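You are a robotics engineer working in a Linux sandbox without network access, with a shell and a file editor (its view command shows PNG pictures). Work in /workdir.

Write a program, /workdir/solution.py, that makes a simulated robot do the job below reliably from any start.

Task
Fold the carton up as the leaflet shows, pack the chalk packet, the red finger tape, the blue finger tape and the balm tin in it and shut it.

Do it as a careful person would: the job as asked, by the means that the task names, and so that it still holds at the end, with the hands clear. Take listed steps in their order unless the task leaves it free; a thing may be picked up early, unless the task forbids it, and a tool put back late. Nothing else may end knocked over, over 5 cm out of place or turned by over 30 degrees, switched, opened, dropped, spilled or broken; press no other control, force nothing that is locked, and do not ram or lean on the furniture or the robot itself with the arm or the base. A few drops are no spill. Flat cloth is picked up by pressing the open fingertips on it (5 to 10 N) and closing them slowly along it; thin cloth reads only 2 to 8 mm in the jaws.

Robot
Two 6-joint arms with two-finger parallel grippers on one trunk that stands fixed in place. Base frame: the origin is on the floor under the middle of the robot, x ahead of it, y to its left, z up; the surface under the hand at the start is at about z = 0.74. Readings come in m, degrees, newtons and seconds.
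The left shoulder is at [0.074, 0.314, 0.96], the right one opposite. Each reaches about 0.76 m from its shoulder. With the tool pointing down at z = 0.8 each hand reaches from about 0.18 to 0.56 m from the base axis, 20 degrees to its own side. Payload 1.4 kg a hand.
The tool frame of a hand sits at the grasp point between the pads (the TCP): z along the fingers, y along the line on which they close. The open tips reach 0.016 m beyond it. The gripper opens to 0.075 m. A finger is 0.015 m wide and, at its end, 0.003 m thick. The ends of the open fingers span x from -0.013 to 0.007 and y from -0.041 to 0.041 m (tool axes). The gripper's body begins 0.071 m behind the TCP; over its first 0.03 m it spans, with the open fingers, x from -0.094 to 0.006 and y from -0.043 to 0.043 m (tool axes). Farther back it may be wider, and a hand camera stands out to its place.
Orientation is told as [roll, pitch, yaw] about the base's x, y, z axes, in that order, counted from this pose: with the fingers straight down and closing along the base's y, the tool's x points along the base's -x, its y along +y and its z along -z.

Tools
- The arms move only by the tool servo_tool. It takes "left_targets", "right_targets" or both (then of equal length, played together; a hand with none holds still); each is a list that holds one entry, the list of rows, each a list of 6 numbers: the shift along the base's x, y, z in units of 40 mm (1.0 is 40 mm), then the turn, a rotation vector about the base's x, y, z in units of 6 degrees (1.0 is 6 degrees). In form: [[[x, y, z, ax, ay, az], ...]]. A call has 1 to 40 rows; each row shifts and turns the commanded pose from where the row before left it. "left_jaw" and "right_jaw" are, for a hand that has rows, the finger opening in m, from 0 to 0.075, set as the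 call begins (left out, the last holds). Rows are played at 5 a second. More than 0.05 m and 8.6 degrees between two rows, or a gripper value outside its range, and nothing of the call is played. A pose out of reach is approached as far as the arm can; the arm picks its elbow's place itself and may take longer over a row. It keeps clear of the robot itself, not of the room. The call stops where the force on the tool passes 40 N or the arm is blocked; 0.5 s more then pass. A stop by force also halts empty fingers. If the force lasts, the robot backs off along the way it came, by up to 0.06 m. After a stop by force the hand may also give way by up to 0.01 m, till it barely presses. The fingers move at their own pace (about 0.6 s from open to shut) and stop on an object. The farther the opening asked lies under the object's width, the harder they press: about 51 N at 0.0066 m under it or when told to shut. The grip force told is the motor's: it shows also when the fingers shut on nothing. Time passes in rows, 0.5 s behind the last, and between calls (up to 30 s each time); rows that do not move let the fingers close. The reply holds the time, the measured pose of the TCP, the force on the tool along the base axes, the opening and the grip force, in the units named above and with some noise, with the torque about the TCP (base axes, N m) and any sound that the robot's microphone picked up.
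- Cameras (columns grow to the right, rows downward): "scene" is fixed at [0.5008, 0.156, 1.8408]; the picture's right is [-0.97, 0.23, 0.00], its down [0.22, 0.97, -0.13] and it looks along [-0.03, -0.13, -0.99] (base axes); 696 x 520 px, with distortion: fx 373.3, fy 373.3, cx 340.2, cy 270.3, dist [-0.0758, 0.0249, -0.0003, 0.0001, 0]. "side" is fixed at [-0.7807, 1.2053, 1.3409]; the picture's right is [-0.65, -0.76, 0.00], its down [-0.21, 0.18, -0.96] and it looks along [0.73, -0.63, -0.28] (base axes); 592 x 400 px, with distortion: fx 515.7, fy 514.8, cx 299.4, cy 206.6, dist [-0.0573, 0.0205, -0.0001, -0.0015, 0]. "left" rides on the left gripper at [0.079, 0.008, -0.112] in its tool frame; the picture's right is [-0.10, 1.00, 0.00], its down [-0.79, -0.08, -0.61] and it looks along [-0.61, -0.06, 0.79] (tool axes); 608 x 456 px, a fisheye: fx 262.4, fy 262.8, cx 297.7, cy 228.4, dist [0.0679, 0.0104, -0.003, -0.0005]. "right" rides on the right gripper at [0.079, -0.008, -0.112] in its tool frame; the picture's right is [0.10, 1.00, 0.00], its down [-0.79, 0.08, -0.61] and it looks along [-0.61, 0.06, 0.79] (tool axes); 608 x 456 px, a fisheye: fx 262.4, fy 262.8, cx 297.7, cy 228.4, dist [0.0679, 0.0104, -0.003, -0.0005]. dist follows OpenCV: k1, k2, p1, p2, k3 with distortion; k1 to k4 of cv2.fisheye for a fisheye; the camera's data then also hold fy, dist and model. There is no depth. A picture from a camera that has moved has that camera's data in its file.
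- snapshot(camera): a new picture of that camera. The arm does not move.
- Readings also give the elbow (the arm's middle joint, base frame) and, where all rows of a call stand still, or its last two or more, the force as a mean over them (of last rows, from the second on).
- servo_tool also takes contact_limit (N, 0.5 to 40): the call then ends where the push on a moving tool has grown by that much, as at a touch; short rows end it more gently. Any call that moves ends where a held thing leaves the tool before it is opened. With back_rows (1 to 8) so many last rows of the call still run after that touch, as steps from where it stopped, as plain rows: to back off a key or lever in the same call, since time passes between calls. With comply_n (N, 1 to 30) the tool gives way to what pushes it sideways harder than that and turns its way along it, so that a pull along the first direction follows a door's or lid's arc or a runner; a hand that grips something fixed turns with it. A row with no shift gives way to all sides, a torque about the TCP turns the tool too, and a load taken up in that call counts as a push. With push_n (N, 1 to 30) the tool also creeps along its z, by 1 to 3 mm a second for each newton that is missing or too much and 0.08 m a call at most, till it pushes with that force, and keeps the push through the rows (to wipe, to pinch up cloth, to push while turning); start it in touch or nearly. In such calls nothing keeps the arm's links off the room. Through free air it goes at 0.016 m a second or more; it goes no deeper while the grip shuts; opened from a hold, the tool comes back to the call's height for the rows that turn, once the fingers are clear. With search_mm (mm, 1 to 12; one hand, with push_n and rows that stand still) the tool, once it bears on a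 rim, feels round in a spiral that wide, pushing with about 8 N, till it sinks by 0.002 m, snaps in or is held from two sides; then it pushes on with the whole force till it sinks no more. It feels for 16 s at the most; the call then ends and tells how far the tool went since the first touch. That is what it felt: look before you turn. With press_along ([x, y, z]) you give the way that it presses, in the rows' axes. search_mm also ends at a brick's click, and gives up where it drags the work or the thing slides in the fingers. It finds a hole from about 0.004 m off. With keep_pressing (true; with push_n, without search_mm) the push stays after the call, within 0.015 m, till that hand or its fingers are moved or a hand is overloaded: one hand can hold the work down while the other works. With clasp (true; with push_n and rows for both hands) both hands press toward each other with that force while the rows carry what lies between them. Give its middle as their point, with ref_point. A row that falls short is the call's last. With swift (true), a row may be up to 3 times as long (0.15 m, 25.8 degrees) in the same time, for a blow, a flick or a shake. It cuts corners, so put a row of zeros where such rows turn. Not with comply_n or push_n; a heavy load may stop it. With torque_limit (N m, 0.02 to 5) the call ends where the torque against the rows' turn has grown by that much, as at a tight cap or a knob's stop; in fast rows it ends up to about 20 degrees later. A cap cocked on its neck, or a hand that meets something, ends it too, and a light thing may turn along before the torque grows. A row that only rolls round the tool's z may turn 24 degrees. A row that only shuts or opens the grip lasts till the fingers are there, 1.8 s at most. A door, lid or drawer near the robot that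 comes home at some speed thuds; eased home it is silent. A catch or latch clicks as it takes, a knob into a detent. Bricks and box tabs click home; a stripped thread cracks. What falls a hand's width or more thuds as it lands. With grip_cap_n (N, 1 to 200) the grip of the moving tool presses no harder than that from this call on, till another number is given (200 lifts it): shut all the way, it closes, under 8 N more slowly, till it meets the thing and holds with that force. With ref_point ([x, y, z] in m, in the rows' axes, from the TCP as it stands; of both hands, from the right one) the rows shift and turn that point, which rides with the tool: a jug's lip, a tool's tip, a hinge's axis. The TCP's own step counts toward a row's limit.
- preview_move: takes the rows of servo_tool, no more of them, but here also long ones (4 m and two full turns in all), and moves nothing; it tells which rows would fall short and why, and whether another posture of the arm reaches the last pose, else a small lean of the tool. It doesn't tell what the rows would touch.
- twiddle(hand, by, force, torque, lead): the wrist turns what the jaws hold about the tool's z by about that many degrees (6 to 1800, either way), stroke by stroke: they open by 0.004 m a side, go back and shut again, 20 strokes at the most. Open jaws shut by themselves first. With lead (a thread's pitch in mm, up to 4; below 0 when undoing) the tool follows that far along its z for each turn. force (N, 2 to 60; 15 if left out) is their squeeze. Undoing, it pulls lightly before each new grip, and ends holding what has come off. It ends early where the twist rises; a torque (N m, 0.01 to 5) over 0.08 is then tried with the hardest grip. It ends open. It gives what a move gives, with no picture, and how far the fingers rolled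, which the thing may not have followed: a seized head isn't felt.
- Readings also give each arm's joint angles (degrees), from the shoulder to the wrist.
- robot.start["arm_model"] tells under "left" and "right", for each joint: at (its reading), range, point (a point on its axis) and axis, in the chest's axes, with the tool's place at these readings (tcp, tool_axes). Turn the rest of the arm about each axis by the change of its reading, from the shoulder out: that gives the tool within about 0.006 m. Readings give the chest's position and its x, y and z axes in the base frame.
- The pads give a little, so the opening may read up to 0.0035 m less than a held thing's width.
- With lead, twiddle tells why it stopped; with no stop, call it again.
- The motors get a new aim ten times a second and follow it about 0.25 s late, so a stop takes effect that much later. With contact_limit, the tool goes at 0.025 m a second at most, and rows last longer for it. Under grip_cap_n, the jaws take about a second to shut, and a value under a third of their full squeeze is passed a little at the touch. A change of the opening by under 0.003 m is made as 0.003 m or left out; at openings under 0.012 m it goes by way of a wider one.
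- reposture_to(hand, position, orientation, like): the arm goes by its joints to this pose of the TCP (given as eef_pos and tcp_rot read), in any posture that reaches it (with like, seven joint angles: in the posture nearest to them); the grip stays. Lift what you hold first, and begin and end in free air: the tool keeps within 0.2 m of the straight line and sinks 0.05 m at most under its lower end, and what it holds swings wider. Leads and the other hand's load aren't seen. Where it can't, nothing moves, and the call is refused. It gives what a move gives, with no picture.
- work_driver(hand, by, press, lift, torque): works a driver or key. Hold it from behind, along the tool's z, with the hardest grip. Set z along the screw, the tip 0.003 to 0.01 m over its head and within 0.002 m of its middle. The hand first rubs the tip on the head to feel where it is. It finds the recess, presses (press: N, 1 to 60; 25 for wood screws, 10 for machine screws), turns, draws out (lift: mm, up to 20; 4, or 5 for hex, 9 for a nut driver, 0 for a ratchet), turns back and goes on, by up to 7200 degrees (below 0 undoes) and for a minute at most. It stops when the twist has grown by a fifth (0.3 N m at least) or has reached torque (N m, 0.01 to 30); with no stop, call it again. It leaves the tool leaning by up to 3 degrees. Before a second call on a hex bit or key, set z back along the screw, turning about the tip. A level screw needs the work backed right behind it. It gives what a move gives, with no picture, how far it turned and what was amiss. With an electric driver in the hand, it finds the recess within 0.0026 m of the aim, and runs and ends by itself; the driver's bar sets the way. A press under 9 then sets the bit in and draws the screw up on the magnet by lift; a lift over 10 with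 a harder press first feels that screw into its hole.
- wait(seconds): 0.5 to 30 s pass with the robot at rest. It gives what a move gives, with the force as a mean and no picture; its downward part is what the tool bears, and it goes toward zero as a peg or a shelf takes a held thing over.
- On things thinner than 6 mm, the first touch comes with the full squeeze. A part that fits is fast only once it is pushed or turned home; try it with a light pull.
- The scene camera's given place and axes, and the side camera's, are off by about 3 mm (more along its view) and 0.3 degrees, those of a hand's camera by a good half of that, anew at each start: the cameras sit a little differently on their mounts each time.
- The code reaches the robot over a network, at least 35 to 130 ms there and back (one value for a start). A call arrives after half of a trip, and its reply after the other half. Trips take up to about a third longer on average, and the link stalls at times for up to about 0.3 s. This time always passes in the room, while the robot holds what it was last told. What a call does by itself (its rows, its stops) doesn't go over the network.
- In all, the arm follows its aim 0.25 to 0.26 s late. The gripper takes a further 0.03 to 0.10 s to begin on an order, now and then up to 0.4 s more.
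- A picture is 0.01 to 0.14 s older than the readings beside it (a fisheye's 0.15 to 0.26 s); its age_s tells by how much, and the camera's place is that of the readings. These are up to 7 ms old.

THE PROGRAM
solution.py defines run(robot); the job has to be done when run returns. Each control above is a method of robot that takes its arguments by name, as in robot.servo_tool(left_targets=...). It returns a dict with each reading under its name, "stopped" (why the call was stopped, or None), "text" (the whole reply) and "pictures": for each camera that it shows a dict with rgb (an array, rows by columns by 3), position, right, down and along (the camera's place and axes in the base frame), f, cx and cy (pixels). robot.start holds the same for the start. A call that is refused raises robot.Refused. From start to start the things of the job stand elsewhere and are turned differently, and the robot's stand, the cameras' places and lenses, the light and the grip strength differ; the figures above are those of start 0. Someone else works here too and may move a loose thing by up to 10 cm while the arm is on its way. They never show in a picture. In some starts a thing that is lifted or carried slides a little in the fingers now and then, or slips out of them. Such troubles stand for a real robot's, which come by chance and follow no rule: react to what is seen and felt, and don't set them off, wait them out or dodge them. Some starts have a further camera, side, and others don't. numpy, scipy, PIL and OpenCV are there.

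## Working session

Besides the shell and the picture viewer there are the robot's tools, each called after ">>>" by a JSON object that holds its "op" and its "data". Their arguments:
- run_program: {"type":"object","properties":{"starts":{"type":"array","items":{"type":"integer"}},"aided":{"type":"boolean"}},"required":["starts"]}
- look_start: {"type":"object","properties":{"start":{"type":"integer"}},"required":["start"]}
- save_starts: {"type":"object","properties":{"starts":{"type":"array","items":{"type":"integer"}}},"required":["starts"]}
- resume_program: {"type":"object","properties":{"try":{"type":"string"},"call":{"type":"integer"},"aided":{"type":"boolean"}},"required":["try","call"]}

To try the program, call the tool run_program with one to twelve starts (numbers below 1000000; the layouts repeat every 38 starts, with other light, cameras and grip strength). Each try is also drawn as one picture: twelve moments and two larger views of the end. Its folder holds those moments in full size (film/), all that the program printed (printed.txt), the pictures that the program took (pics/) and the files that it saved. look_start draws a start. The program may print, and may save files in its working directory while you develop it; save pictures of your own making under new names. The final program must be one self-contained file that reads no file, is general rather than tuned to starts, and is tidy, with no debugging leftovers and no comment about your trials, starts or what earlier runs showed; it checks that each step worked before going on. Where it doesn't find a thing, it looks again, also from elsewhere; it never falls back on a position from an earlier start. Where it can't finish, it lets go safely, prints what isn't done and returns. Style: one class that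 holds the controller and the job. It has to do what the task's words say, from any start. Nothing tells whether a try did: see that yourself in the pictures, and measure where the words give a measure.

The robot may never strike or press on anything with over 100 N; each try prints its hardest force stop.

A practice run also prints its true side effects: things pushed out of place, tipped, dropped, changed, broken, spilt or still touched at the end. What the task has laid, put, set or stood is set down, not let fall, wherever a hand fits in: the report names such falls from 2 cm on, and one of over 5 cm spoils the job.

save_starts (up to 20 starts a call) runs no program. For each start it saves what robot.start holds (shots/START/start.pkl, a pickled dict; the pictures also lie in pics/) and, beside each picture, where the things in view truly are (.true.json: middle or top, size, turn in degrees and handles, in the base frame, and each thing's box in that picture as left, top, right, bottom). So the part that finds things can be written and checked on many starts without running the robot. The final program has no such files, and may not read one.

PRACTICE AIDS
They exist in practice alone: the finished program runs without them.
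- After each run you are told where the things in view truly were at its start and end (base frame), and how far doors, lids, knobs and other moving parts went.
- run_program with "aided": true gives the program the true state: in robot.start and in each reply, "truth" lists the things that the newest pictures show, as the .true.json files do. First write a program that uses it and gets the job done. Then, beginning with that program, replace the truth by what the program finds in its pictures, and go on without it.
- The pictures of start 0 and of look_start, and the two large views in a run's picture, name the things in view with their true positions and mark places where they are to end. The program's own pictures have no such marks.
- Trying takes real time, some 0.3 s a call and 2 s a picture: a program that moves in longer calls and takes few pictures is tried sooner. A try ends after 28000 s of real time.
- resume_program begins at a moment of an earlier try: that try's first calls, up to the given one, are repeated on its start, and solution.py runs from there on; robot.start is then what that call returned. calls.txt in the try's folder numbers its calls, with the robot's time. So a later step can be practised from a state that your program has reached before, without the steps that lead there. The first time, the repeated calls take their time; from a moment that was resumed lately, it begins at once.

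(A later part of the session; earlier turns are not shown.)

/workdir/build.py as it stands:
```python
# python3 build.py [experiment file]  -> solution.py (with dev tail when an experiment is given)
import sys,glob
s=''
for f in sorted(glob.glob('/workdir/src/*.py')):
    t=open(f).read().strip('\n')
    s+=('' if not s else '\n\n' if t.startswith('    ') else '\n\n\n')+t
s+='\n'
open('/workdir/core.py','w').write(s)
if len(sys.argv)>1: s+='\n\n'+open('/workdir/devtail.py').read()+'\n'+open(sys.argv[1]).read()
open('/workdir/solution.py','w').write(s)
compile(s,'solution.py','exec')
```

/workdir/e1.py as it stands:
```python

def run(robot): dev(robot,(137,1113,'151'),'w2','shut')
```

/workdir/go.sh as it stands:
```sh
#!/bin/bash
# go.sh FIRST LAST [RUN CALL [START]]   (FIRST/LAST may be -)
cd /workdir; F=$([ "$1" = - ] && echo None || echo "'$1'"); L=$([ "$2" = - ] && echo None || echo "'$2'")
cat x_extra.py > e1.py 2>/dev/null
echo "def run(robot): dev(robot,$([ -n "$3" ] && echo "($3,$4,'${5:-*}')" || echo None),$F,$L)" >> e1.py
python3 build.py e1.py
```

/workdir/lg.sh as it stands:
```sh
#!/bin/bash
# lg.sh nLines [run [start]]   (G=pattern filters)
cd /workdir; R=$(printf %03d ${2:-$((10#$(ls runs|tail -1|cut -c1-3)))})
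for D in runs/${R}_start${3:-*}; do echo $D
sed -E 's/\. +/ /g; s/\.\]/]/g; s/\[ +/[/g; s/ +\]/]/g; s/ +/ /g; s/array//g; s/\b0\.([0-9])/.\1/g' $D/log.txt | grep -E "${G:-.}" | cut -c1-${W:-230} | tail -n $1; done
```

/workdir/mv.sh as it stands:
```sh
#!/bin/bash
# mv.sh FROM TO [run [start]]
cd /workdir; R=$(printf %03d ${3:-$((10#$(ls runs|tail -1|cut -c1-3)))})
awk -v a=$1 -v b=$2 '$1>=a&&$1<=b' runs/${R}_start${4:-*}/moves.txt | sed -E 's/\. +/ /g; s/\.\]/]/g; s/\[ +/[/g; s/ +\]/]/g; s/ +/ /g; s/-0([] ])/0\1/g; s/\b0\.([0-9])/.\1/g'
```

>>> {"op": "resume_program", "data": {"try": "runs/137_start151", "call": 1113, "aided": true}}

```text
start 151: the program ran to its end; ended at 1871 s after 769 calls; force stops 0; side effects: none; picture: runs/143_start151/film.png
truly, at the start (base frame, m): carton middle [0.514, 0.051, 0.741], turned 148.0 degrees; chalk packet middle [0.718, 0.278, 0.752], turned -12.0 degrees; carton inside top [0.513, 0.05, 0.743], turned 148.0 degrees; finger tape middle [0.608, 0.305, 0.75], turned 66.0 degrees; finger tape middle [0.657, -0.414, 0.75], turned 23.0 degrees; balm tin middle [0.423, -0.341, 0.75], turned 50.0 degrees; carton lid flap middle [0.355, -0.207, 0.741], turned to 0.0 degrees (shut 90.0, open 0.0); carton lid middle [0.405, -0.125, 0.741], turned to -0.0 degrees (shut 90.0, open 0.0); carton left lid wing middle [0.498, -0.186, 0.741], turned to 0.0 degrees (shut 90.0, open 0.0); carton right lid wing middle [0.309, -0.07, 0.741], turned to 0.0 degrees (shut 90.0, open 0.0); carton back wall middle [0.458, -0.039, 0.741], turned to -0.0 degrees (shut 90.0, open 0.0); carton left back ear middle [0.561, -0.102, 0.741], turned to 0.0 degrees (shut 90.0, open 0.0); carton right back ear middle [0.356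, 0.025, 0.741], turned to 0.0 degrees (shut 90.0, open 0.0); carton left side middle [0.617, -0.013, 0.741], turned to 0.0 degrees (shut 90.0, open 0.0); carton right side middle [0.411, 0.115, 0.741], turned to 0.0 degrees (shut 90.0, open 0.0); carton right front ear middle [0.468, 0.206, 0.741], turned to -0.0 degrees (shut 90.0, open 0.0)
truly, at the end (base frame, m): carton middle [0.425, 0.056, 0.741], turned 180.0 degrees; chalk packet middle [0.385, 0.024, 0.755], turned 1.0 degrees; carton inside top [0.425, 0.054, 0.743], turned 180.0 degrees; finger tape middle [0.467, 0.026, 0.753], turned -23.0 degrees; finger tape middle [0.386, 0.096, 0.753], turned 125.0 degrees; balm tin middle [0.462, 0.091, 0.753], turned 146.0 degrees; carton wall top middle [0.426, 0.135, 0.79], turned to 93.3 degrees (shut 90.0, open 0.0); carton right front ear middle [0.359, 0.135, 0.766], turned to 89.6 degrees (shut 90.0, open 0.0); carton front wall middle [0.426, 0.138, 0.766], turned to 89.4 degrees (shut 90.0, open 0.0); carton inner wall middle [0.426, 0.131, 0.766], turned to 85.8 degrees (shut 90.0, open 0.0); carton lid flap middle [0.426, 0.126, 0.765], turned to 85.3 degrees (shut 90.0, open 0.0); carton lid middle [0.425, 0.049, 0.788], turned to 94.4 degrees (shut 90.0, open 0.0); carton right lid wing middle [0.333, 0.052, 0.769], turned to 90.0 degrees (shut 90.0, open 0.0); carton right side middle [0.329, 0.056, 0.766], turned to 90.3 degrees (shut 90.0, open 0.0); carton left front ear middle [0.493, 0.134, 0.766], turned to 89.6 degrees (shut 90.0, open 0.0); carton left lid wing middle [0.516, 0.051, 0.769], turned to 94.8 degrees (shut 90.0, open 0.0)
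truly, parts that move: carton lid flap turns from 90 (shut) to 0 (open) degrees: 0 at the start, 0 to 111.6 on the way, 85.3 at the end; carton lid turns from 90 (shut) to 0 (open) degrees: -0 at the start, -1.4 to 94.7 on the way, 94.4 at the end; carton left lid wing turns from 90 (shut) to 0 (open) degrees: 0 at the start, 0 to 172 on the way, 94.8 at the end; carton right lid wing turns from 90 (shut) to 0 (open) degrees: 0 at the start, 0 to 172 on the way, 90 at the end; carton back wall turns from 90 (shut) to 0 (open) degrees: -0 at the start, -0.1 to 90.5 on the way, 87 at the end; carton left back ear turns from 90 (shut) to 0 (open) degrees: 0 at the start, -39.4 to 165 on the way, 89.4 at the end; carton right back ear turns from 90 (shut) to 0 (open) degrees: 0 at the start, -72 to 164.2 on the way, 89.5 at the end; carton left side turns from 90 (shut) to 0 (open) degrees: 0 at the start, 0 to 149.7 on the way, 90.3 at the end
```

```bash
cd /workdir && W=150 ./lg.sh 70 143 | grep -v '~'
```

```text
runs/143_start151
1509 item chal .89 [.386 .021 0] e=[1 -4] z=.755 tilt=0
1509 #### pack_item red finger tape t=1613 real=415
1514 le [.425 .054] 180.0 q=.72 e=[.3 -3.3 0]
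1514 item red .00 None 
1519 item red .88 [.582 .363 0] e=[2 1] z=.75 tilt=0
1521 > carry red finger tape
1545 le [.426 .054] 180.1 q=.70 e=[1.2 -2.6 .1]
1545 item red .95 [.471 .022 0] e=[4 -4] z=.753 tilt=0
1545 #### pack_item blue finger tape t=1649 real=442
1556 ri [.424 .056] 179.6 q=.70 e=[-1 -.9 -.4]
1556 item blue .00 None 
1565 item blue .87 [.656 -.419 0] e=[-1 -5] z=.75 tilt=0
1567 > carry blue finger tape
1594 ri [.426 .054] 179.2 q=.74 e=[1.4 -2.6 -.8]
1594 item blue .84 [.388 .095 0] e=[3 -1] z=.753 tilt=0
1594 #### pack_item balm tin t=1708 real=483
1599 ri [.426 .054] 179.2 q=.77 e=[1.1 -2.7 -.8]
1599 item balm .00 None 
1608 item balm .85 [.424 -.345 0] e=[1 -4] z=.75 tilt=0
1614 > carry balm tin
1639 ri [.426 .054] 179.1 q=.69 e=[1 -3.3 -.9]
1639 item balm .81 [.467 .09 0] e=[5 -1] z=.753 tilt=0
1639 #### shut t=1754 real=516
1650 le [.425 .051] 179.9 q=.74 e=[.2 -5.6 -.1] rw=99/90
1650 > close_lid
1860 > press_lid
1881 le [.425 .05] 180.1 q=.77 e=[-.2 -5.7 .1] bw=87 l=95/94 rw=100/90
1881 #### end t=1870 real=733
1882 truth {'bw': 88, 'l': 94, 'rbe': 90, 'lbe': 90, 'lw': 95, 'f': 85, 'rw': 90, 'rs': 90, 'ls': 90, 'iw': 86, 'wt': 93, 'fw': 89, 'lfe': 90, 'rfe': 
```

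```bash
cd /workdir && cat src/g_pack.py src/h_shut.py
```

```text
    # ------------------------------------------------------------------ the things

    def in_the_way(self, name, point):
        """Whether the item, at this point, would be under the blank on its route, or under a hand that reaches far."""
        room = ITEMS[name].radius + 0.045
        for place in self.route:
            x, y = (about(UP, -place[2]) @ np.r_[point[:2] - place[:2], 0])[:2]
            if np.hypot(max(0, abs(x) - 0.135), max(0, y - 0.31, -0.17 - y)) < room:
                return True
        return any(np.linalg.norm((place + 0.17 * self.homeward(ITEMS[other].hand, place) - point)[:2]) < room
                   for other, place in self.items.items() if other != name and self.distance(other) > 0.64)

    def make_room(self):
        """Set aside the things that lie where the carton is to be slid and folded, and slide it there."""
        self.route = [self.place + np.r_[self.first_bench[:2] - self.place[:2], wrap(self.bench[2] - self.place[2])] * part
                      for part in np.linspace(0.2, 1, 5)] + [self.bench]
        for name in sorted(ITEMS, key=self.distance):
            self.clear_away(name)
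        self.bring(self.first_bench[0])
        self.route = [self.bench]

    def clear_away(self, name):
        def look():
            self.search(name)
            if self.in_the_way(name, self.items[name]):
                self.close_look(name)

        self.persist(f"the {name} cannot be moved out of the way", look,
                     lambda: not self.in_the_way(name, self.items[name]), lambda _: self.set_aside(name), 5)

    def distance(self, name):
        """How far the item lies from its arm's foot."""
        return np.linalg.norm(self.items.get(name, TABLE_MIDDLE)[:2] - self.arms[ITEMS[name].hand].points[0, :2])

    def search(self, name):
        """Look for an item whose place is not known with the scene camera, and failing that with the hands' cameras."""
        if name not in self.items:
            self.find_items(self.overview(), [name])
        for (hand, side), y, x in product(HANDS.items(), (0.34, 0.18), (0.3, 0.47)):
            if name not in self.items:
                self.withdraw(self.other(hand))
                self.travel(hand, Way(np.array([x, side * y, TABLE + 0.17]), slant(-X, 20)), JAW)
                self.find_items([self.view(hand)], [name])
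        if name not in self.items:
            raise Fault(f"the {name} is nowhere to be seen")

    def grasps(self, name, lean, skews):
        """The ways of taking the item, with this lean, that keep the hand off the other things."""
        item, place = ITEMS[name], self.items[name]
        homeward = self.homeward(item.hand, place)
        if item.round:
            cameras = [about(UP, angle) @ homeward for angle in (0, 30, -30, 60, -60, 90, -90)]
        else:
            lengthwise = about(UP, place[2]) @ X
            cameras = [about(UP, skew) @ lengthwise * sign for skew in skews for sign in (1, -1)]
            cameras = [camera for camera in cameras if camera @ homeward > -0.3]
        point = np.r_[place[:2], TABLE + 0.006]
        stretch = ramp(lean, 44, 54)       # at full stretch the fingertips take the item short of its middle
        ways = [Way(point + stretch * (camera * item.radius * 0.48 + UP * 0.006), slant(camera, lean)) for camera in cameras]
        return [way for way in ways if self.spares(name, way)]

    def spares(self, name, way):
        """Whether the low parts of the hand stay clear of the other items."""
        low = hull(way)[hull(way)[:, 2] < TABLE + 0.045, :2]
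        return all(np.linalg.norm(low - place[:2], axis=1).min() > ITEMS[other].radius + 0.012
                   for other, place in self.items.items() if other != name)

    def reachable(self, hand, way):
        return not self.hindrance(hand, [raised(way, TABLE + 0.055), way], elbow=28)

    def close_look(self, name):
        """Find the item anew from just over it; someone may have moved it."""
        hand = ITEMS[name].hand
        self.withdraw(self.other(hand))
        for _ in range(3):
            self.search(name)
            place = self.items[name]
            cameras = [about(UP, angle) @ self.homeward(hand, place) for angle in (0, 50, -50, 90, -90)]
            over = (Way(np.r_[place[:2], TABLE + 0.09] + camera * short, slant(camera, lean)) for camera in cameras
                    for lean, short in ((10, 0), (0, -0.03), (25, 0.01), (35, 0.04), (45, 0.08), (45, 0.16)))
            self.travel(hand, self.choose(hand, ([way] for way in over))[0], JAW)
            seen = self.find_item(self.view(hand), name, place, 0.13, 0.002)[1]
            if seen is None:
                del self.items[name]
                continue
            self.items[name] = seen
            if np.linalg.norm((seen - place)[:2]) < 0.04:
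                return
        raise Fault(f"the {name} is not to be seen from close by")

    def carry(self, name, take, put):
        """Take the item at one point of a path and set it down at another, or else back where it was."""
        hand = ITEMS[name].hand

        def held():
            return 0.04 < self.width(hand) < 0.058

        def set_down(way):
            self.rise(hand, TABLE + 0.03)
            for step in self.lifted(hand, way, self.clearance(self.aim(hand).at, way.at)), way:
                if held():
                    self.travel(hand, step)
            if held():
                self.items[name] = np.r_[way.at[:2], np.degrees(np.arctan2(way.turn[1, 1], way.turn[0, 1])) + 90]
            self.grip(hand, self.width(hand) + 0.011 if held() else JAW, cap=200, rows=4)
            self.rise(hand, TABLE + 0.07)

        self.travel(hand, take, JAW)
        if self.place_of(hand)[2] > take.at[2] + 0.005:       # an outstretched arm sticks on its way down
            self.move({hand: take._replace(force=-3 * UP)})
            if self.place_of(hand)[2] > take.at[2] + 0.009:
                raise Fault(f"a finger has come down on the {name}")
        self.grip(hand, 0, cap=9, rows=7)
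        for way in put, put, take, take:
            try:
                return set_down(way)
            except Fault as fault:
                print("Trying again:", fault)
                for each in self.lost:
                    self.take_over(each)
        raise Fault(f"the {name} cannot be set down")

    def free_spots(self, name):
        """Places on the bare table, in easy reach and out of the way, nearest to the item first."""
        hand = ITEMS[name].hand
        bare = cv2.erode(self.ground.astype(np.uint8), np.ones((19, 19))) > 0
        spots = TABLE_GRID[::3, ::3][bare[::3, ::3]]
        reach = np.linalg.norm((spots - self.arms[hand].points[0])[:, :2], axis=1)
        spots = spots[(reach < 0.53) & (spots[:, 0] > 0.33) & (spots[:, 1] > self.wall + 0.08)]
        for other, place in self.items.items():
            if other != name:
                spots = spots[np.linalg.norm(spots[:, :2] - place[:2], axis=1) > ITEMS[other].radius + 0.075]
        spots = spots[np.argsort(np.linalg.norm(spots[:, :2] - self.items[name][:2], axis=1))]
        return [spot for spot in spots
                if not any(self.in_the_way(name, spot + 0.012 * way) for way in (X, Y, -X, -Y))][:40:4]

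    def set_aside(self, name):
        """Move the item to a free spot, from where it is easily taken."""
        hand, spots = ITEMS[name].hand, self.free_spots(name)
        takes = ((way, lean) for skews, lean in product(([0], [12, -12], [24, -24]), (5, 20, 35, 44, 48, 51, 54))
                 for way in self.grasps(name, lean, skews) if self.reachable(hand, way))
        take = None
        for take, lean in takes:
            for spot in spots:
                put = Way(spot + (take.at[2] - TABLE - 0.001) * UP, slant(self.homeward(hand, spot), lean))
                if self.spares(name, put) and self.reachable(hand, put):
                    return self.carry(name, take, put)
        if take:
            raise Fault(f"the {name} cannot be set aside")
        self.draw_near(name)

    def draw_near(self, name):
        """Hook the shut fingers over the far edge of an item that cannot be taken where it lies, and pull it nearer."""
        def plan(length, tilt, sign):
            return [Way(hook + pull * part, slant(sign * np.cross(UP, homeward), 0, -homeward, tilt - 170 * part))
                    for part in np.linspace(0, length, 4)]

        def free(length):
            track = np.r_[place[:2], TABLE] + np.linspace(0, length, 8)[:, None] * pull
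            return all(self.gap(other, track).min() > item.radius + 0.005 for other in set(self.items) - {name})

        item, place = ITEMS[name], self.items[name]
        homeward, axes = self.homeward(item.hand, place), about(UP, place[2]).T[:2]
        pull = homeward if item.round else max([*axes, *-axes], key=homeward.dot)
        depth = (item.solids[0][1][:, :2] @ axes @ pull).max()
        hook = np.r_[place[:2], TABLE + item.height - 0.008] - pull * (depth + 0.017)
        plans = product(filter(free, (0.17, 0.1, 0.05)), (35, 45, 50, 55, 59), (1, -1))
        start, *ways = self.choose(item.hand, (plan(*choice) for choice in plans), elbow=28)
        self.travel(item.hand, start, 0)
        self.move({item.hand: ways + [ways[-1]._replace(at=ways[-1].at - 0.01 * pull)]}, step=0.007)
        self.rise(item.hand, TABLE + 0.06)
        self.items[name] = place + np.r_[(ways[-1].at - start.at - 0.01 * pull)[:2], 0]

    def pack(self):
        for name in ITEMS:
            self.pack_item(name)

    def packed(self, name):
        x, y = (about(UP, -self.place[2]) @ np.r_[self.items[name][:2] - self.place[:2], 0])[:2]
        return abs(x) < 0.08 and abs(y) < 0.065

    def gap(self, name, points):
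        """How far the points lie from the item."""
        item, place = ITEMS[name], self.items[name]
        offsets = abs((points - np.r_[place[:2], TABLE]) @ about(UP, place[2]))[:, :2]
        if item.round:
            return np.linalg.norm(offsets, axis=1) - item.radius
        return np.linalg.norm((offsets - item.solids[0][1].max(0)[:2]).clip(0), axis=1)

    def slot(self, name):
        """The item's own place in the carton, or the nearest one where it and the fingers have room."""
        grid = np.array([ITEMS[name].slot, *product(np.linspace(-0.052, 0.052, 27), np.linspace(-0.04, 0.04, 21))])
        spots = self.at(0, 0) - grid @ [self.robotward, self.near * self.lidward]
        cost = np.linalg.norm(grid - grid[0], axis=1)
        for other in filter(self.packed, set(self.items) - {name}):
            for along, room in (0, 0.031), (0.031, 0.01), (-0.031, 0.01):
                cost += 30 * (room - self.gap(other, spots + along * self.robotward)).clip(0)
        return spots[cost.argmin()]

    def pack_item(self, name):
        item, hand = ITEMS[name], ITEMS[name].hand

        def look():
            self.withdraw(self.other(hand))
            self.look_in(hand)
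            seen = self.find_item(self.inside, name, self.slot(name), 0.03, 0.001)[1]
            if seen is None:
                self.close_look(name)
            else:
                self.items[name] = seen

        def act(_):
            for lean, swerve in product((8, 17, 26, 32, 38), (0, 25) if item.round else (0,)):
                camera = self.outward(hand) * cos(swerve) + self.robotward * sin(swerve) if item.round else self.robotward
                put = Way(self.slot(name) + (0.005 + CARD) * UP, slant(camera, lean))
                take = next((way for way in self.grasps(name, lean, [0]) if self.reachable(hand, way)), None)
                if take and self.reachable(hand, put):
                    return self.carry(name, take, put)
            self.set_aside(name)

        self.persist(f"the {name} does not get into the carton", look, lambda: self.packed(name), act, 8)

    def look_in(self, hand):
        turn = slant(self.robotward, 5, -self.outward(hand), 15)
        self.inside = self.peer(hand, Way(self.at(0, 0, 0.12) + self.outward(hand) * 0.01 - self.robotward * 0.02, turn), {})
    # ------------------------------------------------------------------ shutting

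    def shut(self):
        unsure = {}

        def look():
            self.withdraw(self.back)
            turn = slant(self.robotward, 5, self.lidward, 35)
            self.inside = self.peer(self.front, Way(self.at(0.05 * self.near, -0.1, 0.13), turn), unsure)

        def closed():
            return self.folds["back wall"] + self.folds["lid"]

        def covered():
            top = np.array([[self.at(x, y, 0.05) for x in np.arange(-0.08, 0.08, 0.004)] for y in np.arange(-0.07, 0.07, 0.004)])
            return likeness(read(self.inside, project(self.inside, top)), "blue").mean() < 0.01

        def act(_):
            unsure.update({"back wall": (32, 92), "lid": (0, 96)})
            if closed() < 158:
                self.close_lid()
            self.press_lid()
            self.folds.update({"back wall": 88, "lid": 94, "flap": 85})

        self.persist("the lid does not stay shut", look, lambda: closed() > 176 and covered(), act, 5)

    def close_lid(self):
        """The back hand folds the lid over between its fingers; the front one leads the flap in behind the wall."""
        front, back, lidward = self.front, self.back, self.lidward

        def pushing(wall, lid, distance, tilt):
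            at, inward = self.on_lid(wall, lid, distance)
            turn = slant(self.robotward, 0, -lidward, tilt)
            return Way(at, turn, spot=finger(turn, -lidward, JAW + 0.002)), inward

        def backing(wall, opening=0, tilt=56):
            turn, inward = slant(self.robotward, 0, -lidward, tilt), rising(lidward, wall + 90)
            at = self.at(0, 0.0815, CARD / 2) + rising(lidward, wall) * 0.038 - inward * 0.003
            return Way(at, turn, spot=finger(turn, lidward, opening + 0.002)), inward

        def guiding(y, z):
            return Way(self.at(0, y, z), slant(self.robotward, 0, lidward, 17))

        wall, lid = self.folds["back wall"], self.folds["lid"]
        self.hold(front, (-0.055 * self.near, -0.079, 0.053), 55, 20, inward=3)
        if lid < 25:
            opening, steps = JAW, [pushing(angle, 5, 0.125, 45) for angle in (wall, 55, 70, 80, 90) if angle >= wall]
            steps += [pushing(90, *step) for step in ((20, 0.12, 45), (34, 0.11, 39), (44, 0.085, 32), (52, 0.066, 29))]
        else:       # a lid that is bent already would catch its wings behind the ears, so the wall itself is pushed up
            opening, steps = 0, [backing(angle) for angle in np.linspace(wall, 87, 5)]
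        first = steps[0][0]
        self.travel(back, first._replace(at=first.at + lidward * 0.06), opening)
        self.move({back: first})
        force = self.lead(back, steps[1:], 1.5, 7 if opening else 5, slack=0.004)
        if not opening:
            for opening, tilt, share in (0.025, 56, 0.8), (0.05, 56, 0.7), (JAW, 54, 0.7), (JAW, 42, 0.4):
                self.move({back: backing(87, opening, tilt)[0]._replace(force=-share * force * lidward)}, jaws={back: opening})
            force = 1.5
        steps = [pushing(90, 60, 0.064, 33)] + [pushing(90, 64.5, 0.064, 32)] * 3
        force = self.lead(back, steps, force, 8, slack=0.003)
        way, inward = steps[-1]
        if (way.at - self.place_of(back, way.spot)) @ inward > 0.011:
            raise Fault("the lid is caught")
        post = raised(self.aim(front), 0)
        self.move({front: [post, post._replace(at=post.at - lidward * 0.04 + UP * 0.012), guiding(-0.115, 0.078)]}, step=0.01)
        push = self.lead(front, [(guiding(y, z), lidward) for y, z in (
            (-0.098, 0.078), (-0.09, 0.075), (-0.082, 0.071), (-0.076, 0.068), (-0.07, 0.066))], 0, 6, slack=0.002)
        for lid, z in (68, 0.058), (71, 0.055), (76, 0.055), (80, 0.055):
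            self.move({front: guiding(-0.07, z)._replace(force=lidward * push)}, step=0.005)
            force = self.lead(back, [pushing(90, lid, 0.064, 32)], force, 14, slack=0.002)
        self.move({front: [guiding(-0.07, 0.06), guiding(-0.12, 0.065), guiding(-0.15, 0.09)]}, step=0.01)
        self.rise(back, TABLE + 0.085)
        self.folds.update({"back wall": 88, "lid": 84})

    def press_lid(self):
        """Press the lid home near its front edge."""
        hand, turn = self.back, slant(self.robotward, 0, -self.lidward, 25)
        self.withdraw(self.front)
        self.travel(hand, Way(self.at(0, -0.035, 0.055 + 0.12 * cos(self.folds["lid"] - 4)), turn), 0)
        self.move({hand: Way(self.at(0, -0.035, 0.053), turn, -8 * UP)}, step=0.006)
        self.rise(hand, TABLE + 0.12)


def run(robot):
    CartonPacker(robot).work()
```

```bash
cd /workdir && for f in runs/{09,1}*/log.txt; do awk -v f=$f '/ > |####/{s=$0} /held thing left|thud/{ if (s ~ /carry|pack_item|set_aside/) print f, s, "|", substr($0,1,70)}' $f; done | head -20; grep -l "thud" runs/*/texts.txt | head
```

```text
runs/092_start60/log.txt 1897  > carry balm tin | 1913    SOUND heard: thud
runs/137_start119/log.txt 1354  > carry blue finger tape | 1365 !! STOP stopped in row 6 (right hand): the held thing left the to
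runs/076_start23/texts.txt
runs/092_start49/texts.txt
runs/092_start60/texts.txt
```

```bash
cd /workdir && echo > x_extra.py && ./go.sh - - && python3 - <<'E'
used=set(range(76))|{89,90,94,97,98,103,105,106,110,125,133,141,151,194}|set(range(113,122))
L=[8,9,10,12,15,16,17,20,23,24,25,26,28,31,32,33,35,36,27,37]
print([next(n for n in range(l+152,999,38) if n not in used) for l in L])
E
```

```text
[160, 161, 162, 164, 167, 168, 169, 172, 175, 176, 177, 178, 180, 183, 184, 185, 187, 188, 179, 189]
```

```bash
cd /workdir && G=. W=130 ./lg.sh 400 137 119 | awk '$1>=1335 && $1<=1480'; ./mv.sh 1354 1380 137 119 | cut -c1-110
```

```text
1343 ri [.413 .056] 179.9 q=.75
1343 item blue .00 None 
1352 item blue .76 [.747 -.293 0] 
1352 > set_aside blue finger tape
1354 > carry blue finger tape
1365 !! STOP stopped in row 6 (right hand): the held thing left the tool; the commanded pose is now the measured one
1380 ri [.413 .055] 179.9 q=.75
1380 item blue .00 None 
1389 item blue .75 [.715 -.297 0] 
1389 > set_aside blue finger tape
1391 > carry blue finger tape
1417 ri [.413 .055] 179.9 q=.75
1417 item blue .00 None 
1426 item blue .86 [.582 -.333 0] 
1428 > carry blue finger tape
1453 ri [.416 .053] 179.5 q=.73
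1453 item blue .84 [.38 .087 0] 
1453 #### pack_item balm tin t=1689 real=1603
1458 ri [.416 .053] 179.6 q=.76
1458 item balm .00 None 
1467 item balm .80 [.657 -.273 0] 
1469 > carry balm tin
1356 r [-333 350 61] err [3 -2.4 11] dr [0 -1 0] F [1 0 -1] w 74.7 g .0
1358 r [-329 350 13] err [-.9 -2.3 4.7] dr [0 0 0] F [0 0 0] w 74.7 g .2
1359 r [-328 351 8] err [-1.4 -3.3 0] dr [0 0 0] F [-1 0 1] w 45.1 g 8.5
1361 r [-324 351 14] err [-5.9 -3.2 -15.5] dr [0 2 0] F [-2 0 2] w 45.1 g 8.7
1363 r [-324 350 36] err [-4.8 -2.5 -14.2] dr [0 2 0] F [-1 0 2] w 45.1 g 8.4
1367 r [-165 388 45] err [-2.5 -2.2 -5.3] dr [0 1 0] F [-1 0 1] w .0 g 17.2
1368 r [-166 388 46] err [-1.3 -2.3 -3.8] dr [0 1 0] F [-1 0 1] w 74.8 g .0
1370 r [-169 389 67] err [1.5 -4 -3] dr [0 0 0] F [-2 1 2] w 74.8 g .0
1373 r [-169 390 177] err [1.2 -4.4 -1.5] dr [0 0 0] F [-1 0 1] w 74.8 g .1
1376 r [-22 13 192] err [1.7 -2.9 -.2] dr [0 -1 0] F [0 0 0] w 74.8 g .1
1378 r [-22 12 123] err [2.3 -2.3 2.8] dr [0 0 0] F [0 1 -2] w 74.8 g .1
```

>>> {"op": "run_program", "data": {"starts": [160,161,162,164,167,168,169,172,175,176,177,178]}}

```text
start 160: the program ran to its end; ended at 1725 s after 1555 calls; force stops 0; side effects: none; picture: runs/144_start160/film.png
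truly, at the start (base frame, m): carton middle [0.515, 0.076, 0.741], turned -176.0 degrees; chalk packet middle [0.652, 0.35, 0.752], turned -10.0 degrees; carton inside top [0.515, 0.074, 0.743], turned -176.0 degrees; finger tape middle [0.522, 0.323, 0.75], turned 134.0 degrees; finger tape middle [0.655, -0.326, 0.75], turned -70.0 degrees; balm tin middle [0.456, -0.3, 0.75], turned -130.0 degrees; carton right back ear middle [0.401, -0.038, 0.741], turned to 0.0 degrees (shut 90.0, open 0.0); carton right lid wing middle [0.418, -0.141, 0.741], turned to 0.0 degrees (shut 90.0, open 0.0); carton right side middle [0.394, 0.068, 0.741], turned to 0.0 degrees (shut 90.0, open 0.0); carton back wall middle [0.522, -0.03, 0.741], turned to -0.0 degrees (shut 90.0, open 0.0); carton lid middle [0.529, -0.131, 0.741], turned to 0.0 degrees (shut 90.0, open 0.0); carton lid flap middle [0.535, -0.227, 0.741], turned to 0.0 degrees (shut 90.0, open 0.0); carton right front ear middle [0.387, 0.175, 0.741], turned to -0.0 degrees (shut 90.0, open 0.0); carton left lid wing middle [0.64, -0.127, 0.741], turned to 0.0 degrees (shut 90.0, open 0.0); carton left back ear middle [0.643, -0.021, 0.741], turned to 0.0 degrees (shut 90.0, open 0.0); carton front wall middle [0.508, 0.182, 0.741], turned to -0.0 degrees (shut 90.0, open 0.0)
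truly, at the end (base frame, m): carton middle [0.416, 0.069, 0.741], turned -180.0 degrees; chalk packet middle [0.372, 0.042, 0.755], turned 0.0 degrees; carton inside top [0.416, 0.068, 0.743], turned -180.0 degrees; finger tape middle [0.457, 0.044, 0.753], turned 42.0 degrees; finger tape middle [0.375, 0.11, 0.753], turned 23.0 degrees; carton right front ear middle [0.348, 0.147, 0.766], turned to 89.6 degrees (shut 90.0, open 0.0); carton wall top middle [0.415, 0.148, 0.791], turned to 89.0 degrees (shut 90.0, open 0.0); carton front wall middle [0.415, 0.151, 0.766], turned to 89.4 degrees (shut 90.0, open 0.0); carton inner wall middle [0.415, 0.144, 0.767], turned to 90.2 degrees (shut 90.0, open 0.0); carton lid flap middle [0.415, 0.139, 0.764], turned to 84.8 degrees (shut 90.0, open 0.0); carton right side middle [0.319, 0.069, 0.766], turned to 90.1 degrees (shut 90.0, open 0.0); carton left front ear middle [0.483, 0.148, 0.766], turned to 89.6 degrees (shut 90.0, open 0.0); carton right lid wing middle [0.324, 0.064, 0.768], turned to 90.4 degrees (shut 90.0, open 0.0); carton lid middle [0.416, 0.062, 0.787], turned to 94.8 degrees (shut 90.0, open 0.0); carton right back ear middle [0.347, -0.009, 0.766], turned to 89.4 degrees (shut 90.0, open 0.0); carton left lid wing middle [0.505, 0.065, 0.768], turned to 97.9 degrees (shut 90.0, open 0.0)
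truly, parts that move: carton right back ear turns from 90 (shut) to 0 (open) degrees: 0 at the start, -59.4 to 163.4 on the way, 89.4 at the end; carton right lid wing turns from 90 (shut) to 0 (open) degrees: 0 at the start, 0 to 172 on the way, 90.4 at the end; carton right side turns from 90 (shut) to 0 (open) degrees: 0 at the start, 0 to 155 on the way, 90.1 at the end; carton back wall turns from 90 (shut) to 0 (open) degrees: -0 at the start, -0.1 to 90.5 on the way, 87.6 at the end; carton lid turns from 90 (shut) to 0 (open) degrees: 0 at the start, -2 to 94.9 on the way, 94.8 at the end; carton lid flap turns from 90 (shut) to 0 (open) degrees: 0 at the start, 0 to 114.3 on the way, 84.8 at the end; carton right front ear turns from 90 (shut) to 0 (open) degrees: -0 at the start, -59.5 to 166 on the way, 89.6 at the end; carton left lid wing turns from 90 (shut) to 0 (open) degrees: 0 at the start, 0 to 172 on the way, 97.9 at the end
Trying again: the inner wall does not go over the ears

start 161: the program ran to its end; ended at 1666 s after 1652 calls; force stops 1, the hardest at 40 N; side effects: none; picture: runs/144_start161/film.png
truly, at the start (base frame, m): carton middle [0.292, 0.021, 0.741], turned 159.0 degrees; chalk packet middle [0.518, 0.278, 0.752], turned -20.0 degrees; carton inside top [0.291, 0.02, 0.743], turned 159.0 degrees; finger tape middle [0.468, 0.434, 0.75], turned -53.0 degrees; finger tape middle [0.299, -0.354, 0.75], turned -75.0 degrees; balm tin middle [0.603, -0.273, 0.75], turned -57.0 degrees; carton left back ear middle [0.366, -0.121, 0.741], turned to 0.0 degrees (shut 90.0, open 0.0); carton back wall middle [0.253, -0.078, 0.741], turned to -0.0 degrees (shut 90.0, open 0.0); carton left lid wing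 middle [0.318, -0.215, 0.741], turned to 0.0 degrees (shut 90.0, open 0.0); carton lid middle [0.216, -0.172, 0.741], turned to -0.0 degrees (shut 90.0, open 0.0); carton wall top middle [0.341, 0.146, 0.741], turned to -0.0 degrees (shut 90.0, open 0.0); carton front wall middle [0.331, 0.12, 0.741], turned to -0.0 degrees (shut 90.0, open 0.0); carton inner wall middle [0.351, 0.172, 0.741], turned to -0.0 degrees (shut 90.0, open 0.0); carton right front ear middle [0.219, 0.165, 0.741], turned to -0.0 degrees (shut 90.0, open 0.0); carton left side middle [0.405, -0.023, 0.741], turned to 0.0 degrees (shut 90.0, open 0.0); carton lid flap middle [0.181, -0.262, 0.741], turned to 0.0 degrees (shut 90.0, open 0.0)
truly, at the end (base frame, m): carton middle [0.397, 0.06, 0.741], turned 178.0 degrees; chalk packet middle [0.349, 0.03, 0.755], turned -2.0 degrees; carton inside top [0.397, 0.058, 0.743], turned 178.0 degrees; finger tape middle [0.441, 0.025, 0.753], turned -164.0 degrees; finger tape middle [0.357, 0.096, 0.753], turned 22.0 degrees; balm tin middle [0.433, 0.099, 0.753], turned 28.0 degrees; carton right front ear middle [0.332, 0.14, 0.766], turned to 89.6 degrees (shut 90.0, open 0.0); carton wall top middle [0.399, 0.138, 0.79], turned to 93.6 degrees (shut 90.0, open 0.0); carton front wall middle [0.399, 0.142, 0.766], turned to 89.4 degrees (shut 90.0, open 0.0); carton inner wall middle [0.399, 0.135, 0.766], turned to 85.6 degrees (shut 90.0, open 0.0); carton lid flap middle [0.399, 0.13, 0.765], turned to 85.2 degrees (shut 90.0, open 0.0); carton left front ear middle [0.467, 0.136, 0.766], turned to 89.6 degrees (shut 90.0, open 0.0); carton right side middle [0.301, 0.063, 0.766], turned to 90.1 degrees (shut 90.0, open 0.0); carton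 right lid wing middle [0.305, 0.058, 0.769], turned to 89.9 degrees (shut 90.0, open 0.0); carton lid middle [0.397, 0.053, 0.788], turned to 94.5 degrees (shut 90.0, open 0.0); carton back wall middle [0.395, -0.023, 0.766], turned to 87.5 degrees (shut 90.0, open 0.0)
truly, parts that move: carton left back ear turns from 90 (shut) to 0 (open) degrees: 0 at the start, -35.6 to 167.7 on the way, 89.4 at the end; carton back wall turns from 90 (shut) to 0 (open) degrees: -0 at the start, -0.1 to 90.5 on the way, 87.5 at the end; carton left lid wing turns from 90 (shut) to 0 (open) degrees: 0 at the start, 0 to 172 on the way, 93.3 at the end; carton lid turns from 90 (shut) to 0 (open) degrees: -0 at the start, -1.4 to 94.8 on the way, 94.5 at the end; carton wall top turns from 90 (shut) to 0 (open) degrees: -0 at the start, -0 to 97.9 on the way, 93.6 at the end; carton front wall turns from 90 (shut) to 0 (open) degrees: -0 at the start, -0.1 to 90.7 on the way, 89.4 at the end; carton inner wall turns from 90 (shut) to 0 (open) degrees: -0 at the start, -0.3 to 110.6 on the way, 85.6 at the end; carton right front ear turns from 90 (shut) to 0 (open) degrees: -0 at the start, -71.2 to 166.3 on the way, 89.6 at the end
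Trying again: stopped in row 27 (left hand): the force on the tool passed its limit at 40 N (the readings are from after the stop); the commanded pose is now the measured one
Trying again: the inner wall does not go over the ears
Trying again: a finger has come down on the chalk packet

start 162: the program ran to its end; ended at 1630 s after 1499 calls; force stops 0; side effects: none; picture: runs/144_start162/film.png
truly, at the start (base frame, m): carton middle [0.383, 0.034, 0.741], turned 155.0 degrees; chalk packet middle [0.304, 0.444, 0.752], turned -4.0 degrees; carton inside top [0.382, 0.033, 0.743], turned 155.0 degrees; finger tape middle [0.431, 0.382, 0.75], turned 37.0 degrees; finger tape middle [0.505, -0.341, 0.75], turned -109.0 degrees; balm tin middle [0.438, -0.436, 0.75], turned -32.0 degrees; carton right front ear middle [0.32, 0.183, 0.741], turned to -0.0 degrees (shut 90.0, open 0.0); carton lid middle [0.294, -0.153, 0.741], turned to 0.0 degrees (shut 90.0, open 0.0); carton back wall middle [0.338, -0.062, 0.741], turned to -0.0 degrees (shut 90.0, open 0.0); carton front wall middle [0.429, 0.13, 0.741], turned to -0.0 degrees (shut 90.0, open 0.0); carton wall top middle [0.441, 0.156, 0.741], turned to -0.0 degrees (shut 90.0, open 0.0); carton inner wall middle [0.452, 0.18, 0.741], turned to -0.0 degrees (shut 90.0, open 0.0); carton right lid wing middle [0.193, -0.108, 0.741], turned to 0.0 degrees (shut 90.0, open 0.0); carton left lid wing middle [0.393, -0.203, 0.741], turned to 0.0 degrees (shut 90.0, open 0.0); carton right side middle [0.274, 0.086, 0.741], turned to 0.0 degrees (shut 90.0, open 0.0); carton lid flap middle [0.253, -0.24, 0.741], turned to 0.0 degrees (shut 90.0, open 0.0)
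truly, at the end (base frame, m): carton middle [0.399, 0.067, 0.741], turned 179.0 degrees; chalk packet middle [0.358, 0.042, 0.755], turned 0.0 degrees; carton inside top [0.399, 0.065, 0.743], turned 179.0 degrees; finger tape middle [0.439, 0.041, 0.753], turned -66.0 degrees; finger tape middle [0.357, 0.109, 0.753], turned -19.0 degrees; balm tin middle [0.436, 0.102, 0.753], turned 51.0 degrees; carton right front ear middle [0.333, 0.146, 0.766], turned to 89.6 degrees (shut 90.0, open 0.0); carton wall top middle [0.4, 0.146, 0.791], turned to 87.9 degrees (shut 90.0, open 0.0); carton front wall middle [0.4, 0.149, 0.766], turned to 89.4 degrees (shut 90.0, open 0.0); carton inner wall middle [0.4, 0.142, 0.767], turned to 91.3 degrees (shut 90.0, open 0.0); carton lid flap middle [0.4, 0.137, 0.764], turned to 84.7 degrees (shut 90.0, open 0.0); carton left front ear middle [0.467, 0.145, 0.766], turned to 89.6 degrees (shut 90.0, open 0.0); carton right side middle [0.303, 0.068, 0.766], turned to 90.1 degrees (shut 90.0, open 0.0); carton right lid wing middle [0.307, 0.063, 0.768], turned to 89.6 degrees (shut 90.0, open 0.0); carton lid middle [0.399, 0.06, 0.787], turned to 94.9 degrees (shut 90.0, open 0.0); carton right back ear middle [0.329, -0.011, 0.766], turned to 89.4 degrees (shut 90.0, open 0.0)
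truly, parts that move: carton right front ear turns from 90 (shut) to 0 (open) degrees: -0 at the start, -73.2 to 165.3 on the way, 89.6 at the end; carton lid turns from 90 (shut) to 0 (open) degrees: 0 at the start, -2.8 to 94.9 on the way, 94.9 at the end; carton back wall turns from 90 (shut) to 0 (open) degrees: -0 at the start, -0.1 to 90.5 on the way, 87.6 at the end; carton front wall turns from 90 (shut) to 0 (open) degrees: -0 at the start, -0.1 to 90.8 on the way, 89.4 at the end; carton wall top turns from 90 (shut) to 0 (open) degrees: -0 at the start, -0 to 97.8 on the way, 87.9 at the end; carton inner wall turns from 90 (shut) to 0 (open) degrees: -0 at the start, -0.1 to 110.3 on the way, 91.3 at the end; carton right lid wing turns from 90 (shut) to 0 (open) degrees: 0 at the start, 0 to 172 on the way, 89.6 at the end; carton left lid wing turns from 90 (shut) to 0 (open) degrees: 0 at the start, 0 to 172 on the way, 93.8 at the end
Trying again: stopped in row 28 (left hand): the arm was blocked (hand on something outside); the commanded pose is now the measured one
Trying again: the inner wall does not go over the ears

start 164: the program ran to its end; ended at 1652 s after 1541 calls; force stops 0; side effects: none; picture: runs/144_start164/film.png
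truly, at the start (base frame, m): carton middle [0.467, -0.074, 0.741], turned -180.0 degrees; chalk packet middle [0.639, 0.327, 0.752], turned 112.0 degrees; carton inside top [0.467, -0.076, 0.743], turned -180.0 degrees; finger tape middle [0.451, 0.277, 0.75], turned -55.0 degrees; finger tape middle [0.547, -0.457, 0.75], turned -54.0 degrees; balm tin middle [0.687, -0.338, 0.75], turned -24.0 degrees; carton right back ear middle [0.346, -0.18, 0.741], turned to 0.0 degrees (shut 90.0, open 0.0); carton right front ear middle [0.346, 0.033, 0.741], turned to -0.0 degrees (shut 90.0, open 0.0); carton right lid wing middle [0.356, -0.285, 0.741], turned to 0.0 degrees (shut 90.0, open 0.0); carton right side middle [0.346, -0.074, 0.741], turned to 0.0 degrees (shut 90.0, open 0.0); carton back wall middle [0.467, -0.18, 0.741], turned to -0.0 degrees (shut 90.0, open 0.0); carton inner wall middle [0.467, 0.087, 0.741], turned to -0.0 degrees (shut 90.0, open 0.0); carton wall top middle [0.467, 0.06, 0.741], turned to -0.0 degrees (shut 90.0, open 0.0); carton front wall middle [0.467, 0.032, 0.741], turned to -0.0 degrees (shut 90.0, open 0.0); carton lid middle [0.467, -0.281, 0.741], turned to 0.0 degrees (shut 90.0, open 0.0); carton lid flap middle [0.467, -0.378, 0.741], turned to 0.0 degrees (shut 90.0, open 0.0)
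truly, at the end (base frame, m): carton middle [0.416, 0.05, 0.741], turned -179.0 degrees; chalk packet middle [0.379, 0.018, 0.755], turned -178.0 degrees; carton inside top [0.416, 0.049, 0.743], turned -179.0 degrees; finger tape middle [0.459, 0.02, 0.753], turned -146.0 degrees; finger tape middle [0.375, 0.091, 0.753], turned -38.0 degrees; balm tin middle [0.456, 0.085, 0.753], turned 70.0 degrees; carton right front ear middle [0.348, 0.127, 0.766], turned to 89.6 degrees (shut 90.0, open 0.0); carton wall top middle [0.415, 0.129, 0.79], turned to 93.7 degrees (shut 90.0, open 0.0); carton front wall middle [0.415, 0.132, 0.766], turned to 89.4 degrees (shut 90.0, open 0.0); carton inner wall middle [0.415, 0.125, 0.766], turned to 85.5 degrees (shut 90.0, open 0.0); carton lid flap middle [0.415, 0.12, 0.764], turned to 84.8 degrees (shut 90.0, open 0.0); carton left front ear middle [0.482, 0.13, 0.766], turned to 89.6 degrees (shut 90.0, open 0.0); carton right side middle [0.32, 0.048, 0.766], turned to 90.2 degrees (shut 90.0, open 0.0); carton right lid wing middle [0.324, 0.044, 0.768], turned to 90.3 degrees (shut 90.0, open 0.0); carton lid middle [0.416, 0.043, 0.787], turned to 94.9 degrees (shut 90.0, open 0.0); carton right back ear middle [0.349, -0.029, 0.766], turned to 89.5 degrees (shut 90.0, open 0.0)
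truly, parts that move: carton right back ear turns from 90 (shut) to 0 (open) degrees: 0 at the start, -72.2 to 165.1 on the way, 89.5 at the end; carton right front ear turns from 90 (shut) to 0 (open) degrees: -0 at the start, -72.2 to 165.5 on the way, 89.6 at the end; carton right lid wing turns from 90 (shut) to 0 (open) degrees: 0 at the start, 0 to 172 on the way, 90.3 at the end; carton right side turns from 90 (shut) to 0 (open) degrees: 0 at the start, 0 to 158.8 on the way, 90.2 at the end; carton back wall turns from 90 (shut) to 0 (open) degrees: -0 at the start, -0.1 to 90.5 on the way, 87 at the end; carton inner wall turns from 90 (shut) to 0 (open) degrees: -0 at the start, -0.5 to 110.6 on the way, 85.5 at the end; carton wall top turns from 90 (shut) to 0 (open) degrees: -0 at the start, -0 to 98.3 on the way, 93.7 at the end; carton front wall turns from 90 (shut) to 0 (open) degrees: -0 at the start, -0.4 to 91 on the way, 89.4 at the end
Trying again: stopped in row 29 (left hand): the arm was blocked (hand on something outside); the commanded pose is now the measured one
Trying again: the inner wall does not go over the ears

start 167: the program ran to its end; ended at 1704 s after 1556 calls; force stops 0; side effects: none; picture: runs/144_start167/film.png
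truly, at the start (base frame, m): carton middle [0.488, 0.031, 0.741], turned 152.0 degrees; chalk packet middle [0.666, 0.238, 0.752], turned 46.0 degrees; carton inside top [0.488, 0.029, 0.743], turned 152.0 degrees; finger tape middle [0.462, 0.283, 0.75], turned 14.0 degrees; finger tape middle [0.633, -0.508, 0.75], turned -113.0 degrees; balm tin middle [0.499, -0.414, 0.75], turned -107.0 degrees; carton right side middle [0.382, 0.089, 0.741], turned to 0.0 degrees (shut 90.0, open 0.0); carton right back ear middle [0.332, -0.004, 0.741], turned to 0.0 degrees (shut 90.0, open 0.0); carton right front ear middle [0.433, 0.183, 0.741], turned to -0.0 degrees (shut 90.0, open 0.0); carton right lid wing middle [0.291, -0.101, 0.741], turned to 0.0 degrees (shut 90.0, open 0.0); carton back wall middle [0.438, -0.062, 0.741], turned to -0.0 degrees (shut 90.0, open 0.0); carton lid flap middle [0.344, -0.236, 0.741], turned to 0.0 degrees (shut 90.0, open 0.0); carton lid middle [0.39, -0.151, 0.741], turned to 0.0 degrees (shut 90.0, open 0.0); carton front wall middle [0.539, 0.124, 0.741], turned to -0.0 degrees (shut 90.0, open 0.0); carton wall top middle [0.552, 0.149, 0.741], turned to -0.0 degrees (shut 90.0, open 0.0); carton inner wall middle [0.565, 0.173, 0.741], turned to -0.0 degrees (shut 90.0, open 0.0)
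truly, at the end (base frame, m): carton middle [0.416, 0.07, 0.741], turned 177.0 degrees; chalk packet middle [0.372, 0.046, 0.755], turned -2.0 degrees; carton inside top [0.416, 0.068, 0.743], turned 177.0 degrees; finger tape middle [0.462, 0.043, 0.753], turned -98.0 degrees; finger tape middle [0.38, 0.114, 0.753], turned -5.0 degrees; carton right front ear middle [0.353, 0.151, 0.766], turned to 89.6 degrees (shut 90.0, open 0.0); carton wall top middle [0.42, 0.148, 0.79], turned to 93.5 degrees (shut 90.0, open 0.0); carton front wall middle [0.42, 0.152, 0.766], turned to 89.4 degrees (shut 90.0, open 0.0); carton inner wall middle [0.42, 0.145, 0.766], turned to 85.6 degrees (shut 90.0, open 0.0); carton lid flap middle [0.419, 0.14, 0.766], turned to 85.4 degrees (shut 90.0, open 0.0); carton right side middle [0.32, 0.074, 0.766], turned to 90.1 degrees (shut 90.0, open 0.0); carton right lid wing middle [0.324, 0.07, 0.769], turned to 90.5 degrees (shut 90.0, open 0.0); carton left front ear middle [0.487, 0.145, 0.766], turned to 89.6 degrees (shut 90.0, open 0.0); carton lid middle [0.416, 0.063, 0.788], turned to 94.2 degrees (shut 90.0, open 0.0); carton right back ear middle [0.344, -0.005, 0.766], turned to 89.4 degrees (shut 90.0, open 0.0); carton left lid wing middle [0.507, 0.061, 0.769], turned to 94.0 degrees (shut 90.0, open 0.0)
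truly, parts that move: carton right side turns from 90 (shut) to 0 (open) degrees: 0 at the start, 0 to 158.6 on the way, 90.1 at the end; carton right back ear turns from 90 (shut) to 0 (open) degrees: 0 at the start, -71.5 to 163.3 on the way, 89.4 at the end; carton right front ear turns from 90 (shut) to 0 (open) degrees: -0 at the start, -71.5 to 166.1 on the way, 89.6 at the end; carton right lid wing turns from 90 (shut) to 0 (open) degrees: 0 at the start, 0 to 172 on the way, 90.5 at the end; carton back wall turns from 90 (shut) to 0 (open) degrees: -0 at the start, -0.1 to 90.5 on the way, 87.5 at the end; carton lid flap turns from 90 (shut) to 0 (open) degrees: 0 at the start, 0 to 114.5 on the way, 85.4 at the end; carton lid turns from 90 (shut) to 0 (open) degrees: 0 at the start, -2 to 94.9 on the way, 94.2 at the end; carton front wall turns from 90 (shut) to 0 (open) degrees: -0 at the start, -0.1 to 90.9 on the way, 89.4 at the end
Trying again: stopped in row 29 (left hand): the arm was blocked (hand on something outside); the commanded pose is now the measured one

start 168: the program ran to its end; ended at 1850 s after 1741 calls; force stops 0; side effects: none; picture: runs/144_start168/film.png
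truly, at the start (base frame, m): carton middle [0.422, 0.062, 0.741], turned 158.0 degrees; chalk packet middle [0.637, 0.392, 0.752], turned 83.0 degrees; carton inside top [0.421, 0.06, 0.743], turned 158.0 degrees; finger tape middle [0.535, 0.367, 0.75], turned 129.0 degrees; finger tape middle [0.649, -0.305, 0.75], turned -41.0 degrees; balm tin middle [0.514, -0.273, 0.75], turned -25.0 degrees; carton right front ear middle [0.351, 0.207, 0.741], turned to -0.0 degrees (shut 90.0, open 0.0); carton right side middle [0.31, 0.108, 0.741], turned to 0.0 degrees (shut 90.0, open 0.0); carton front wall middle [0.463, 0.16, 0.741], turned to -0.0 degrees (shut 90.0, open 0.0); carton wall top middle [0.473, 0.186, 0.741], turned to -0.0 degrees (shut 90.0, open 0.0); carton inner wall middle [0.484, 0.211, 0.741], turned to -0.0 degrees (shut 90.0, open 0.0); carton right back ear middle [0.27, 0.01, 0.741], turned to 0.0 degrees (shut 90.0, open 0.0); carton back wall middle [0.382, -0.037, 0.741], turned to -0.0 degrees (shut 90.0, open 0.0); carton left front ear middle [0.575, 0.115, 0.741], turned to -0.0 degrees (shut 90.0, open 0.0); carton left side middle [0.534, 0.015, 0.741], turned to 0.0 degrees (shut 90.0, open 0.0); carton lid flap middle [0.306, -0.219, 0.741], turned to 0.0 degrees (shut 90.0, open 0.0)
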